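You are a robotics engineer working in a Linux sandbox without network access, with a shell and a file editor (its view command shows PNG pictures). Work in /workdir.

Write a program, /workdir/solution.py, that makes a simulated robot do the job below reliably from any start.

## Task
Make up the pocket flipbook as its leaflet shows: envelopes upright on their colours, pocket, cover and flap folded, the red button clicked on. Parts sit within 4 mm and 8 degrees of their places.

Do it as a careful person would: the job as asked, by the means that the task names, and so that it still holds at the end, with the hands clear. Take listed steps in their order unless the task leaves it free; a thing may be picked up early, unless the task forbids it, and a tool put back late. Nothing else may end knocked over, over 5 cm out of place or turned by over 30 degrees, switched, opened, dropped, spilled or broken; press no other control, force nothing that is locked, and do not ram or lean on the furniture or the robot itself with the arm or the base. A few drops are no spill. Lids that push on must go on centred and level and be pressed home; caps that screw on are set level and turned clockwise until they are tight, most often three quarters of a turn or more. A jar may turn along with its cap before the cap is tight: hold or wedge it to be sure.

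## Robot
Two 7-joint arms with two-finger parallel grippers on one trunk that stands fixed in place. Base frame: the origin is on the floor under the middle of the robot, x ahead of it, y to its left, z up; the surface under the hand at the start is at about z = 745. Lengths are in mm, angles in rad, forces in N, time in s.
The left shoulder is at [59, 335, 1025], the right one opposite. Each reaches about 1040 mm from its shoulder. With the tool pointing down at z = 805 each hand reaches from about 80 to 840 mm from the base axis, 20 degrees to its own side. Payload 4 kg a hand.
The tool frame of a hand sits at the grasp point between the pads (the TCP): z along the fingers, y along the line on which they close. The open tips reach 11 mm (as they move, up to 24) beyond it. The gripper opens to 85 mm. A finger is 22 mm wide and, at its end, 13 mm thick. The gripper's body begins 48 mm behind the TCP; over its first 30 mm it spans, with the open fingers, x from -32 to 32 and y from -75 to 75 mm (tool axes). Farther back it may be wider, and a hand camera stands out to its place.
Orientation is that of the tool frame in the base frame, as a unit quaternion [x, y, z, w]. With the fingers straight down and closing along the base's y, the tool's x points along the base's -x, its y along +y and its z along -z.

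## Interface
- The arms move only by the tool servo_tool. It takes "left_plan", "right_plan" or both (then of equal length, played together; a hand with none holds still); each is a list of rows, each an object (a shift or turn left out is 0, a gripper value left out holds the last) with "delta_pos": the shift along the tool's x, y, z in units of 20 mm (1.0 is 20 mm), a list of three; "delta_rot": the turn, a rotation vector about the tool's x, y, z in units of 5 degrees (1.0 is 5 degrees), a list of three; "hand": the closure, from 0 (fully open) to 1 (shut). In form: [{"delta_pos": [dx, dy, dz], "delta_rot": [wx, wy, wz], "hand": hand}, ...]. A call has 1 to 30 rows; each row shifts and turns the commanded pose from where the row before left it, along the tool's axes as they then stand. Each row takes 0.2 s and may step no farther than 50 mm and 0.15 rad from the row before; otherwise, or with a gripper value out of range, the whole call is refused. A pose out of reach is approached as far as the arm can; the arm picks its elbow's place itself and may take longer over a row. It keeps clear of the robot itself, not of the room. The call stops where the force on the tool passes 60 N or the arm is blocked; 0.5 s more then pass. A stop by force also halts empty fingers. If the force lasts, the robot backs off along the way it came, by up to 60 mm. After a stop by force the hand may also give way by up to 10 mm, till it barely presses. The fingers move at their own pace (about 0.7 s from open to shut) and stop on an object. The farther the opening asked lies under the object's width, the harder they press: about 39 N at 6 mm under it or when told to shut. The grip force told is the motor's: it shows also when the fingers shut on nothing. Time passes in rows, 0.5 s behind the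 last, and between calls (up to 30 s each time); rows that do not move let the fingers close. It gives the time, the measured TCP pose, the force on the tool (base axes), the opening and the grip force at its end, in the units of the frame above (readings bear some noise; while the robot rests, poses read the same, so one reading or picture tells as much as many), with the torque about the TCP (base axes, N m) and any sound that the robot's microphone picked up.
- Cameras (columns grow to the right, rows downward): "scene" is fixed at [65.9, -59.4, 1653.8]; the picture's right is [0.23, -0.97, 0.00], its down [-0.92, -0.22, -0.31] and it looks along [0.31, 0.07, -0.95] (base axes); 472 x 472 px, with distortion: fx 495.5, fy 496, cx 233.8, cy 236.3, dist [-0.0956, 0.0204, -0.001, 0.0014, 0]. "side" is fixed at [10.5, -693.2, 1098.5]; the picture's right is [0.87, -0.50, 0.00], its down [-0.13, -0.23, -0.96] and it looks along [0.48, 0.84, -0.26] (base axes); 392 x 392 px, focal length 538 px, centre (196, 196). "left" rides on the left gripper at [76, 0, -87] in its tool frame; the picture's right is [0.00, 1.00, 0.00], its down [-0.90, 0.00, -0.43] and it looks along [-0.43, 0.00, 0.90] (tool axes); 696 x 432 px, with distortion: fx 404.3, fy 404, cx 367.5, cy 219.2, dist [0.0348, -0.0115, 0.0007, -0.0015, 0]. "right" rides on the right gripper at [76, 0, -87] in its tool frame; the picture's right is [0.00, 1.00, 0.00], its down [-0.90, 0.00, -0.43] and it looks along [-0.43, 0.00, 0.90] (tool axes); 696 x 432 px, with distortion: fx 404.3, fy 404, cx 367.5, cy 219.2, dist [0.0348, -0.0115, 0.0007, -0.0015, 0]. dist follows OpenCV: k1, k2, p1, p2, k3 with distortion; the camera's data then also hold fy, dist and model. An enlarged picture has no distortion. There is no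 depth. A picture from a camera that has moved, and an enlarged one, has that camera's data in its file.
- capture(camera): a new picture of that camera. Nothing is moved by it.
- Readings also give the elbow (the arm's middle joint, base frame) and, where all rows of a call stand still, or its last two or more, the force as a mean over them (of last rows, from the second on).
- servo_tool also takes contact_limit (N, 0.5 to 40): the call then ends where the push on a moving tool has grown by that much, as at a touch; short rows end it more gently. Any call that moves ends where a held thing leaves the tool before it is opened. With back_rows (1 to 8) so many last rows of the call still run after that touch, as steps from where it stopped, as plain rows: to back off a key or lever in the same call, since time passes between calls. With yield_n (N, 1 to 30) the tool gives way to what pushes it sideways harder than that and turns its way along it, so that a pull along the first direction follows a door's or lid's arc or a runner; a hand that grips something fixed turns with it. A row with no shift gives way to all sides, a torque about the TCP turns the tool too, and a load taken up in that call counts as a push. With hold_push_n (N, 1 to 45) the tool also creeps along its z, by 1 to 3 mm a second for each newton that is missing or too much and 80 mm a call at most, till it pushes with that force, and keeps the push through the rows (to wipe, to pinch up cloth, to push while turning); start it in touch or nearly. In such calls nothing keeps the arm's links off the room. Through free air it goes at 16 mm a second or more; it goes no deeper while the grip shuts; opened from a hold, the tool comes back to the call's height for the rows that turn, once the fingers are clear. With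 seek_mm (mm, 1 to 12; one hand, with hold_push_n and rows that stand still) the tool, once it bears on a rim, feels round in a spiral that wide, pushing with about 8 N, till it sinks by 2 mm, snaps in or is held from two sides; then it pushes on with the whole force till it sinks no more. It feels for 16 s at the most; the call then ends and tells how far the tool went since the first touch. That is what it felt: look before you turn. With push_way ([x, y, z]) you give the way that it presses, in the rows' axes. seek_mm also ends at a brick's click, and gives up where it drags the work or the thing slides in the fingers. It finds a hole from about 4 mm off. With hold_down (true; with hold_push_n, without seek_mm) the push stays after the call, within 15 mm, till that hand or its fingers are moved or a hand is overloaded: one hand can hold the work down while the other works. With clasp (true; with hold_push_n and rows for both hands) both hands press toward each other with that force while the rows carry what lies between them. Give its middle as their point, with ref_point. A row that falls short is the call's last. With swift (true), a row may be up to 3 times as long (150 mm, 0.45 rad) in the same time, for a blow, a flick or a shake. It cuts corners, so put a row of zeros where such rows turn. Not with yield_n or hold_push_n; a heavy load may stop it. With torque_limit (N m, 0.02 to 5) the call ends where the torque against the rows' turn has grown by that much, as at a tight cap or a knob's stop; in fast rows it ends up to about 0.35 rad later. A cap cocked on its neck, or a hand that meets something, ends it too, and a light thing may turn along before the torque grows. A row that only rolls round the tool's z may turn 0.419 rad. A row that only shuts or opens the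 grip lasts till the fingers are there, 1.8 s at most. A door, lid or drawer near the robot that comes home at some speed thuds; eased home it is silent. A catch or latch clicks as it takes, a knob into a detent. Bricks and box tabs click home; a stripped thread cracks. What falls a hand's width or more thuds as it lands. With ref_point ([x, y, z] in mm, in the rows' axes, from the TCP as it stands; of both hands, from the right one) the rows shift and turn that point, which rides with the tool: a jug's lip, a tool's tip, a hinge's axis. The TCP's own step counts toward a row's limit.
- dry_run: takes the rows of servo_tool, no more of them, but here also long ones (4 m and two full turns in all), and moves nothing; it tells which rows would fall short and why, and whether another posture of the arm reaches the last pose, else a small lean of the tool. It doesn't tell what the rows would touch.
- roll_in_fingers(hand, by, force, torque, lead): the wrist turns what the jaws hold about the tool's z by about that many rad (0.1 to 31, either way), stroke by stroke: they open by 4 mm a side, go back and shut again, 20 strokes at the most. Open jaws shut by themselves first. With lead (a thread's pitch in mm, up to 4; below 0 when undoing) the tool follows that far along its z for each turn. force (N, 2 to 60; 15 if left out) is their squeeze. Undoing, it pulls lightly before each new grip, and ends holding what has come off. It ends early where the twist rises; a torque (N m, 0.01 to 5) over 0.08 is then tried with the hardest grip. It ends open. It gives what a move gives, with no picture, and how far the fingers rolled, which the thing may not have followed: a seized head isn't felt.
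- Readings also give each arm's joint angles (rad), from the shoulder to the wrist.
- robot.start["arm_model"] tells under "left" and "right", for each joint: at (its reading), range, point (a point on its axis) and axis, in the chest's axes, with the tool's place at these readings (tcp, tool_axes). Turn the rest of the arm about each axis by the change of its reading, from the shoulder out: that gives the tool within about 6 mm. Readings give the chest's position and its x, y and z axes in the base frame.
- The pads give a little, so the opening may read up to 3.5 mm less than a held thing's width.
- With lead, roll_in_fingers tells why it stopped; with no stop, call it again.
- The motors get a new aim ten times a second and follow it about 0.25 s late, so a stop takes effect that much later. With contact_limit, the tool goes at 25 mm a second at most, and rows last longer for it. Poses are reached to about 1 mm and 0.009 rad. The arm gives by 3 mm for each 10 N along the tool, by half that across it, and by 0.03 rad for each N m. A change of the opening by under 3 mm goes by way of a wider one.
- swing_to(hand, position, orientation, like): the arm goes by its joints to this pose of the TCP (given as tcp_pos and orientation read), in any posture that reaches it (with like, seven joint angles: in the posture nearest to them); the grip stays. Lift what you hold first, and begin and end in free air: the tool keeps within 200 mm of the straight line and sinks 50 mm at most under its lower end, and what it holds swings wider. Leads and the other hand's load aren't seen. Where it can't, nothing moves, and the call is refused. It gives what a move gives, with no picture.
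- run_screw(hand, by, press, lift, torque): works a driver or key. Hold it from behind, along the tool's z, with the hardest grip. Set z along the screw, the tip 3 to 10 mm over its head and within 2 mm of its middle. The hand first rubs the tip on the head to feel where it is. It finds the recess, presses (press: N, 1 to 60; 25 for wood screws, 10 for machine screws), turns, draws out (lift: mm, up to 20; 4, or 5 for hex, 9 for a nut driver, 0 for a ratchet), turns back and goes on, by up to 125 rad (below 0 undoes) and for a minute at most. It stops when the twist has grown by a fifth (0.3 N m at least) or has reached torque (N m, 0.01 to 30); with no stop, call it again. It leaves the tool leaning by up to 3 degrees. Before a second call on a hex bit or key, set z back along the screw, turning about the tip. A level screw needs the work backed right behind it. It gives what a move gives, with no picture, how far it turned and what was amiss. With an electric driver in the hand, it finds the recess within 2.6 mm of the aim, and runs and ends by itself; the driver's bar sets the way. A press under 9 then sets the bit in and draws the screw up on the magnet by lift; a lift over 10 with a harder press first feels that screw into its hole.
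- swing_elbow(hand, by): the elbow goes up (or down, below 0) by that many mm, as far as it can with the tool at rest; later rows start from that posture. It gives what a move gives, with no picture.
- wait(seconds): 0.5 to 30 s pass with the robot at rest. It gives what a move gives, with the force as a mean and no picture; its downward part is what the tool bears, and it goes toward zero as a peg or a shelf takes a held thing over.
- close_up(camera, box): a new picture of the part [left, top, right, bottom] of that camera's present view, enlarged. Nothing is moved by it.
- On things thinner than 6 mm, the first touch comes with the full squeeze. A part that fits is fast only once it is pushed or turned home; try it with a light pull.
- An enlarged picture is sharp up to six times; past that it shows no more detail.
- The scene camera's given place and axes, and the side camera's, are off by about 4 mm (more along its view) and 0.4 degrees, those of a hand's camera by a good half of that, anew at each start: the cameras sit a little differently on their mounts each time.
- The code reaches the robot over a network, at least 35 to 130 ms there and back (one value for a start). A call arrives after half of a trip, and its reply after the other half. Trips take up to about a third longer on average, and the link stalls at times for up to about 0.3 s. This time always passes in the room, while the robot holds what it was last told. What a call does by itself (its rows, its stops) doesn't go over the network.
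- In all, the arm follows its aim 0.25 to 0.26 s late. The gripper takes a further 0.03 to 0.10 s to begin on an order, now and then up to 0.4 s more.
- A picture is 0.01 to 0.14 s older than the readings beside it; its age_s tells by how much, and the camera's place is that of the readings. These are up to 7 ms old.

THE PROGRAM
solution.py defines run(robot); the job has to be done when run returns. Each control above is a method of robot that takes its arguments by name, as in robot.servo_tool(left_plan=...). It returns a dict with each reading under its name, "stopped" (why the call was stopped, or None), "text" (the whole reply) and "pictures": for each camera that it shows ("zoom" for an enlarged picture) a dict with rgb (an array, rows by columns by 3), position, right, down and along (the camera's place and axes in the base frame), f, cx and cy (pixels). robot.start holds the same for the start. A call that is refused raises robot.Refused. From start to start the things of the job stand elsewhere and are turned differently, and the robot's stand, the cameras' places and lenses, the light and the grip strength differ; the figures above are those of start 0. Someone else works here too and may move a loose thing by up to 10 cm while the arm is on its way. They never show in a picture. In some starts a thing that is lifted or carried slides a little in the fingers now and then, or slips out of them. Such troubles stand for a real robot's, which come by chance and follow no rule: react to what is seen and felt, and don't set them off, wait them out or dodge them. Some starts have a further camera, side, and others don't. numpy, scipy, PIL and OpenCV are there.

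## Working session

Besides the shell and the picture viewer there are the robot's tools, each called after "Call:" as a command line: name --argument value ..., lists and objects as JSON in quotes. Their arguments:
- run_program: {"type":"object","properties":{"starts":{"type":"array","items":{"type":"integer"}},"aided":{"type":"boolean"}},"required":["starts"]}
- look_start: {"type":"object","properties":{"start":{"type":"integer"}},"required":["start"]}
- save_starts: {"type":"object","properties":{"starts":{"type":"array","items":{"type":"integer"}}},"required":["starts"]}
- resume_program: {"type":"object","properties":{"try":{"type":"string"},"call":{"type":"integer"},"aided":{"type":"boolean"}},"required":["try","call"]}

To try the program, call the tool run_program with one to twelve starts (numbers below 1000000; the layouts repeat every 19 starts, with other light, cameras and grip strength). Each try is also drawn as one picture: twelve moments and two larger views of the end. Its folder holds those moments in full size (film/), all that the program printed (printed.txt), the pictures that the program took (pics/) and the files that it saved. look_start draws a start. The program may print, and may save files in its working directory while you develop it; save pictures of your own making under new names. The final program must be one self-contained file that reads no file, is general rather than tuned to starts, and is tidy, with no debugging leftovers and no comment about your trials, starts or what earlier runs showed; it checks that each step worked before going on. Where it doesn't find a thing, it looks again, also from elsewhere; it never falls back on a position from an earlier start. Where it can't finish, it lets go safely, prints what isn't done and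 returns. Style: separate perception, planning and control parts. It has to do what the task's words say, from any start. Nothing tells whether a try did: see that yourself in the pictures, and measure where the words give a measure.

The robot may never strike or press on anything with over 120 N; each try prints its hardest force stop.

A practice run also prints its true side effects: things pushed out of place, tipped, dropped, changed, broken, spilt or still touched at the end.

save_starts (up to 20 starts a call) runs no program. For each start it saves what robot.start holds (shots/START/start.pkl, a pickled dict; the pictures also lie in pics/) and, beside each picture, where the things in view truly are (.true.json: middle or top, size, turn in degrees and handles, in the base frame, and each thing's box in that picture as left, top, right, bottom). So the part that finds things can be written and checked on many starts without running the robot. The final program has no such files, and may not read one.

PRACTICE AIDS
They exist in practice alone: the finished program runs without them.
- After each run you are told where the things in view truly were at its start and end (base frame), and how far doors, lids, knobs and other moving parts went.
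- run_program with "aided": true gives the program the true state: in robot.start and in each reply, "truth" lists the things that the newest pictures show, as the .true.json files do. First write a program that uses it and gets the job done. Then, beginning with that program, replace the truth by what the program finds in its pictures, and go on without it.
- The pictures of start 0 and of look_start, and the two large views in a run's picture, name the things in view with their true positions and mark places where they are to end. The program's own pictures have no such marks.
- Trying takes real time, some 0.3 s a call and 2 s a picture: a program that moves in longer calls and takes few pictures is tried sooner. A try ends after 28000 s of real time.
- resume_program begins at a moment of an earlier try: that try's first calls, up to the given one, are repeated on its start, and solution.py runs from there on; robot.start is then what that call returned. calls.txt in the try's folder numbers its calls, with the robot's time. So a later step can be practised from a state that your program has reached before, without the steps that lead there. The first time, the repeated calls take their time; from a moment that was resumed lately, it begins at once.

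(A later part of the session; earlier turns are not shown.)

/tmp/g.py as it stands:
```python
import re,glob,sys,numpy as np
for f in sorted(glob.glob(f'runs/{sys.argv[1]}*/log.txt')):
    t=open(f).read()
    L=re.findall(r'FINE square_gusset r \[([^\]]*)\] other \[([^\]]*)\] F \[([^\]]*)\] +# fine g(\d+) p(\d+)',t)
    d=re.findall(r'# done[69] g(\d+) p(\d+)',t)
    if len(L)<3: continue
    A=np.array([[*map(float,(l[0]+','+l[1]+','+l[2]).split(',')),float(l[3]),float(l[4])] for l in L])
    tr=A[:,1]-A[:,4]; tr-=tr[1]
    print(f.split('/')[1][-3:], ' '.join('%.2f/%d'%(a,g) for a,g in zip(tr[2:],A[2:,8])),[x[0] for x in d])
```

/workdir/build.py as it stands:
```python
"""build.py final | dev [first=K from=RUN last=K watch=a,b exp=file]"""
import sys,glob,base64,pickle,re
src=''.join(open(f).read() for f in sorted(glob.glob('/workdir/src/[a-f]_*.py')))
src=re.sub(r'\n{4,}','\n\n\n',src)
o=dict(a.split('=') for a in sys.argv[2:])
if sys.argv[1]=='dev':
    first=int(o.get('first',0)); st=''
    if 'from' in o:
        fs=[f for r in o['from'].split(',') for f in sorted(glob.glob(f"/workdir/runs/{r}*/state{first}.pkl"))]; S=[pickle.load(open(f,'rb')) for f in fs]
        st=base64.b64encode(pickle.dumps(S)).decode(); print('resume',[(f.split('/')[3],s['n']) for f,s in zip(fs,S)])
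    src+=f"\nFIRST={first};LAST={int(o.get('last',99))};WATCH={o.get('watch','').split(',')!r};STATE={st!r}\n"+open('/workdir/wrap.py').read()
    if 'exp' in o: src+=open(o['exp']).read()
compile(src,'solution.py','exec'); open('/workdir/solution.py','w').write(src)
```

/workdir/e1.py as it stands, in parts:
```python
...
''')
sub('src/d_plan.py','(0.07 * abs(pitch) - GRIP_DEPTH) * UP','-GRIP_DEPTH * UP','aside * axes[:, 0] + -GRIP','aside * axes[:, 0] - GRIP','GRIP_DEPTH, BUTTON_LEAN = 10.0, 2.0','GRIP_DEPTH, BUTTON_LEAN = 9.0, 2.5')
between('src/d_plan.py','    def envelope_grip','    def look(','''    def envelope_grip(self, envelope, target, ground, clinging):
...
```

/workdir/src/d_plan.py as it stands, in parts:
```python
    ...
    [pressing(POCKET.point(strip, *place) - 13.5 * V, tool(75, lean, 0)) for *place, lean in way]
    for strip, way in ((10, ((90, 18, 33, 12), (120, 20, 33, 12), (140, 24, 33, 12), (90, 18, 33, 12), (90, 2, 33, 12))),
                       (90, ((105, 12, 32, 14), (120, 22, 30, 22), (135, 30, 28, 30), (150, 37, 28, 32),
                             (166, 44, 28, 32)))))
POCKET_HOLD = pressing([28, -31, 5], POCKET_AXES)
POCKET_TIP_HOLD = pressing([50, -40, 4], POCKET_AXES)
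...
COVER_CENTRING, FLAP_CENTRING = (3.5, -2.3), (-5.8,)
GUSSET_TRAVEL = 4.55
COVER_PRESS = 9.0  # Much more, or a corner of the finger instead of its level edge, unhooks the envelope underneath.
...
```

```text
truly, at the start (base frame, mm): scored flipbook middle [382.0, -55.0, 755.0], turned -86.0 degrees; hook-backed envelope middle [420.0, 162.0, 759.0], turned -96.0 degrees; hook-backed envelope middle [269.0, -161.0, 759.0], turned -114.0 degrees; hook-backed envelope middle [347.0, -196.0, 759.0], turned -114.0 degrees; hook-backed envelope middle [335.0, 170.0, 759.0], turned -96.0 degrees; closure button middle [237.0, 56.0, 751.0], turned -135.0 degrees; envelope rest middle [377.0, 166.0, 751.0], turned -6.0 degrees; snowy roof middle [372.0, 298.0, 775.0], turned -90.0 degrees; scored flipbook closure flap middle [387.0, -125.0, 752.0], turned to 22.0 degrees (shut 90.0, open 0.0); window wall middle [469.0, 330.0, 780.0], turned -90.0 degrees; tall fir half middle [531.0, 310.0, 797.0], turned -90.0 degrees; scored flipbook wing middle [386.0, -103.0, 746.0], turned to -0.0 degrees (shut 90.0, open 0.0); envelope rest middle [308.0, -179.0, 751.0], turned -24.0 degrees; scored flipbook cover middle [376.0, 38.0, 751.0], turned to 6.9 degrees (shut 90.0, open 0.0); scored flipbook pocket middle [304.0, -72.0, 751.0], turned to 20.0 degrees (shut 90.0, open 0.0); gable wall middle [531.0, 394.0, 806.0], turned -90.0 degrees
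truly, at the end (base frame, mm): scored flipbook middle [385.0, -52.0, 755.0], turned -86.0 degrees; hook-backed envelope middle [420.0, 162.0, 759.0], turned -96.0 degrees; hook-backed envelope middle [269.0, -161.0, 759.0], turned -114.0 degrees; hook-backed envelope middle [347.0, -196.0, 759.0], turned -114.0 degrees; hook-backed envelope middle [354.0, -54.0, 748.0], turned -86.0 degrees; closure button middle [237.0, 56.0, 751.0], turned -135.0 degrees; scored flipbook pocket middle [341.0, -67.0, 750.0], turned to 88.4 degrees (shut 90.0, open 0.0); scored flipbook gusset middle [325.0, -57.0, 748.0], turned to 92.8 degrees (shut 90.0, open 0.0); scored flipbook wing middle [388.0, -101.0, 746.0], turned to 1.2 degrees (shut 90.0, open 0.0); scored flipbook closure flap middle [390.0, -122.0, 753.0], turned to 22.0 degrees (shut 90.0, open 0.0); scored flipbook spine middle [381.0, -5.0, 746.0], turned to 0.5 degrees (shut 90.0, open 0.0); envelope rest middle [308.0, -179.0, 751.0], turned -24.0 degrees; scored flipbook cover middle [378.0, 41.0, 751.0], turned to 6.8 degrees (shut 90.0, open 0.0); envelope rest middle [377.0, 166.0, 751.0], turned -6.0 degrees; pocket flipbook leaflet middle [661.0, -1.0, 878.0], turned -102.0 degrees; snowy roof middle [372.0, 298.0, 775.0], turned -90.0 degrees
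truly, parts that move: scored flipbook closure flap turns from 90 (shut) to 0 (open) degrees: 22 at the start, 22 to 22 on the way, 22 at the end; scored flipbook wing turns from 90 (shut) to 0 (open) degrees: -0 at the start, -0 to 1.2 on the way, 1.2 at the end; scored flipbook cover turns from 90 (shut) to 0 (open) degrees: 6.9 at the start, 6.8 to 6.9 on the way, 6.8 at the end; scored flipbook pocket turns from 90 (shut) to 0 (open) degrees: 20 at the start, 5.9 to 101.4 on the way, 88.4 at the end; scored flipbook spine turns from 90 (shut) to 0 (open) degrees: -0 at the start, -0 to 0.6 on the way, 0.5 at the end; scored flipbook gusset turns from 90 (shut) to 0 (open) degrees: -0 at the start, -0.1 to 97.5 on the way, 92.8 at the end

start 35: the program ran to its end; ended at 259 s after 128 calls; force stops 0; side effects: folio pocket is still touched; picture: runs/115_start35/film.png
truly, at the start (base frame, mm): scored flipbook middle [429.0, -41.0, 755.0], turned -100.0 degrees; hook-backed envelope middle [398.0, 151.0, 759.0], turned -88.0 degrees; hook-backed envelope middle [331.0, -211.0, 759.0], turned -110.0 degrees; hook-backed envelope middle [412.0, -240.0, 759.0], turned -110.0 degrees; hook-backed envelope middle [312.0, 148.0, 759.0], turned -88.0 degrees; closure button middle [368.0, -125.0, 751.0], turned 73.0 degrees; window wall middle [519.0, 280.0, 780.0], turned -90.0 degrees; tall fir half middle [581.0, 260.0, 797.0], turned -90.0 degrees; pocket flipbook leaflet middle [629.0, -63.0, 878.0], turned -86.0 degrees; snowy roof middle [422.0, 248.0, 775.0], turned -90.0 degrees; gable wall middle [581.0, 344.0, 806.0], turned -90.0 degrees; envelope rest middle [371.0, -226.0, 751.0], turned -20.0 degrees; scored flipbook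 closure flap middle [417.0, -110.0, 752.0], turned to 22.0 degrees (shut 90.0, open 0.0); short fir half middle [519.0, 364.0, 785.0], turned -90.0 degrees; scored flipbook wing middle [420.0, -89.0, 746.0], turned to -0.0 degrees (shut 90.0, open 0.0); envelope rest middle [355.0, 150.0, 751.0], turned 2.0 degrees
truly, at the end (base frame, mm): scored flipbook middle [431.0, -42.0, 755.0], turned -100.0 degrees; hook-backed envelope middle [398.0, 151.0, 759.0], turned -88.0 degrees; hook-backed envelope middle [331.0, -211.0, 759.0], turned -110.0 degrees; hook-backed envelope middle [412.0, -240.0, 759.0], turned -110.0 degrees; hook-backed envelope middle [403.0, -36.0, 748.0], turned -100.0 degrees; closure button middle [360.0, 58.0, 751.0], turned 73.0 degrees; scored flipbook pocket middle [385.0, -46.0, 750.0], turned to 91.8 degrees (shut 90.0, open 0.0); scored flipbook wing middle [423.0, -90.0, 746.0], turned to 1.3 degrees (shut 90.0, open 0.0); scored flipbook gusset middle [372.0, -32.0, 748.0], turned to 89.4 degrees (shut 90.0, open 0.0); scored flipbook closure flap middle [419.0, -111.0, 753.0], turned to 22.0 degrees (shut 90.0, open 0.0); scored flipbook spine middle [439.0, 5.0, 746.0], turned to 0.5 degrees (shut 90.0, open 0.0); scored flipbook cover middle [447.0, 50.0, 751.0], turned to 6.8 degrees (shut 90.0, open 0.0); envelope rest middle [371.0, -226.0, 751.0], turned -20.0 degrees; pocket flipbook leaflet middle [629.0, -63.0, 878.0], turned -86.0 degrees; envelope rest middle [355.0, 150.0, 751.0], turned 2.0 degrees; snowy roof middle [422.0, 248.0, 775.0], turned -90.0 degrees
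truly, parts that move: scored flipbook closure flap turns from 90 (shut) to 0 (open) degrees: 22 at the start, 22 to 22 on the way, 22 at the end; scored flipbook wing turns from 90 (shut) to 0 (open) degrees: -0 at the start, -0 to 1.3 on the way, 1.3 at the end; scored flipbook spine turns from 90 (shut) to 0 (open) degrees: -0 at the start, -0 to 0.6 on the way, 0.5 at the end; scored flipbook cover turns from 90 (shut) to 0 (open) degrees: 6.9 at the start, 6.8 to 6.9 on the way, 6.8 at the end; scored flipbook gusset turns from 90 (shut) to 0 (open) degrees: -0 at the start, -0 to 94.4 on the way, 89.4 at the end; scored flipbook pocket turns from 90 (shut) to 0 (open) degrees: 20 at the start, 7.1 to 98.6 on the way, 91.8 at the end
```

```bash
cd /workdir; python /tmp/g.py 115 | sed 's#/0##g'; for t in t20; do echo $t; grep -E "FINE|# sweep|# done" runs/115*$t*/log.txt | cut -c1-125; done
```

```text
t20 0.11 0.81 1.28 2.28 3.93 4.26/87 ['80']
t21 -0.04 0.79 1.38 3.28 4.50/93 ['90']
t22 0.00 0.40 1.28 2.72 3.09 4.21 4.37/93 ['89']
t23 0.00 0.79 1.73 2.57 3.56 3.81/87 3.91/87 4.07/89 4.38/90 ['88']
t25 0.25 0.32 0.92 1.89 3.25 4.45/93 ['92']
t26 0.06 0.82 2.38 3.33 3.90/88 4.11/91 4.47/94 ['91']
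t27 -0.13 0.54 1.21 2.66 3.05 3.09 3.40 4.50/95 ['89']
t29 0.05 0.18 1.27 3.39 4.94/93 ['90']
t30 0.33 1.20 2.70 3.31 4.88/94 ['89']
t31 -0.17 0.47 2.12 2.82 4.11 4.06/87 3.88/86 4.10/87 4.10/88 3.96/88 4.28/89 ['88']
t33 -0.13 0.41 1.18 2.62 3.09 3.19 3.97 4.52/97 ['93']
t35 0.16 0.84 2.17 2.96 3.29 4.17/89 4.50/94 ['89']
t20
   # sweep g5 p78 s0 c6 w0 f22 [1.8 0.8 0. ] 0.2 0 (r-186.2 v60.6 n36.4 t-7) (r150.3 v-14.0 n-4.9 t-7) (r-194.2 v-25.2 n37.4 
  FINE square_gusset r [24.92, -82.9, 2.22] other [-7.13, 36.42] F [-0.5, -0.4, 0.2]    # fine g0 p0
  FINE square_gusset r [25.47, -75.73, 2.73] other [-7.12, 36.52] F [1.7, -5.7, 2.3]    # fine g6 p101 s0 c6 w0 f22 [1.8 0.8 
  FINE square_gusset r [25.76, -75.42, 3.52] other [-7.01, 36.72] F [3.0, -5.7, 0.9]    # fine g0 p0
  FINE square_gusset r [25.9, -74.73, 4.02] other [-6.91, 36.71] F [0.8, -7.2, -0.5]    # fine g0 p0
  FINE square_gusset r [25.94, -74.16, 5.41] other [-6.9, 36.81] F [1.8, -4.8, -0.2]    # fine g0 p0
  FINE square_gusset r [26.01, -73.16, 6.11] other [-6.9, 36.81] F [2.0, -5.1, 0.5]    # fine g0 p0
  FINE square_gusset r [25.79, -71.51, 6.62] other [-6.9, 36.81] F [0.4, -3.6, -0.4]    # fine g0 p0
  FINE square_gusset r [25.88, -71.09, 6.32] other [-6.8, 36.9] F [1.8, -3.8, 0.2]    # fine g87 p17 s0 c6 w0 f22 [1.9 1.8 0.
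   # sweep g75 p89 s0 c6 w0 f22 [1.9 1.8 0. ] 0.2 0 (r-186.1 v59.6 n36.4 t-7) (r150.4 v-15.0 n-4.9 t-7) (r-194.1 v-26.2 n37.4
   # sweep g79 p102 s0 c6 w0 f22 [1.9 1.8 0. ] 0.2 0 (r-186.1 v59.6 n36.4 t-7) (r150.4 v-15.0 n-4.9 t-7) (r-194.1 v-26.2 n37.
   # sweep g80 p101 s0 c6 w1 f22 [ 1.9  1.8 -1. ] 0.2 0 (r-186.1 v59.6 n36.4 t-7) (r150.4 v-15.0 n-4.9 t-7) (r-194.1 v-26.2 n
   # done6 g80 p101 s0 c6 w1 f22 [1.  0.4 0. ] 0.2 0 (r-186.1 v59.6 n36.4 t-7) (r150.4 v-15.0 n-4.9 t-7) (r-194.1 v-26.2 n37.
```

```bash
cd /workdir && sed -i 's/^GUSSET_TRAVEL = 4.55$/GUSSET_TRAVEL = 4.6/' src/d_plan.py && python - <<'E'
import re
p='src/d_plan.py'; s=open(p).read()
old='''    for strip, way in ((10, ((90, 18, 33, 12), (120, 20, 33, 12), (140, 24, 33, 12), (90, 18, 33, 12), (90, 2, 33, 12))),
                       (90, ((105, 12, 32, 14), (120, 22, 30, 22), (135, 30, 28, 30), (150, 37, 28, 32),
                             (166, 44, 28, 32)))))
'''
new='''    for strip, way in (
        (10, ((90, 18, 33, 12), (120, 20, 33, 12), (140, 24, 33, 12), (90, 18, 33, 12), (90, 2, 33, 12))),
        (90, ((105, 12, 32, 14), (120, 22, 30, 22), (135, 30, 28, 30), (150, 37, 28, 32), (166, 44, 28, 32)))))
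'''
assert old in s
open(p,'w').write(s.replace(old,new))
E
python build.py final && awk 'length>120{print FILENAME": "FNR": "length}' solution.py; wc solution.py; python -m pyflakes solution.py; grep -n "#" solution.py | head -40; cp solution.py old/cand_116.py; cp -r src old/src_116
```

```text
  2141  12028 103633 solution.py
16:# ======================================================================== geometry and dimensions
177:# ======================================================================== perception
647:# ======================================================================== planning
877:# The hands' axes, places and ways at the book, in its frame. A panel's state is (strip's angle, panel's angle).
913:COVER_PRESS = 9.0  # Much more, or a corner of the finger instead of its level edge, unhooks the envelope underneath.
1241:# ======================================================================== control
1459:# ======================================================================== the job's steps
1640:    # ---------------------------------------------------------------- taking things
1712:    # ---------------------------------------------------------------- making room
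1770:    # ---------------------------------------------------------------- the envelopes
1853:    # ---------------------------------------------------------------- the folds
2047:    # ---------------------------------------------------------------- the button
python3.13: No module named pyflakes
```

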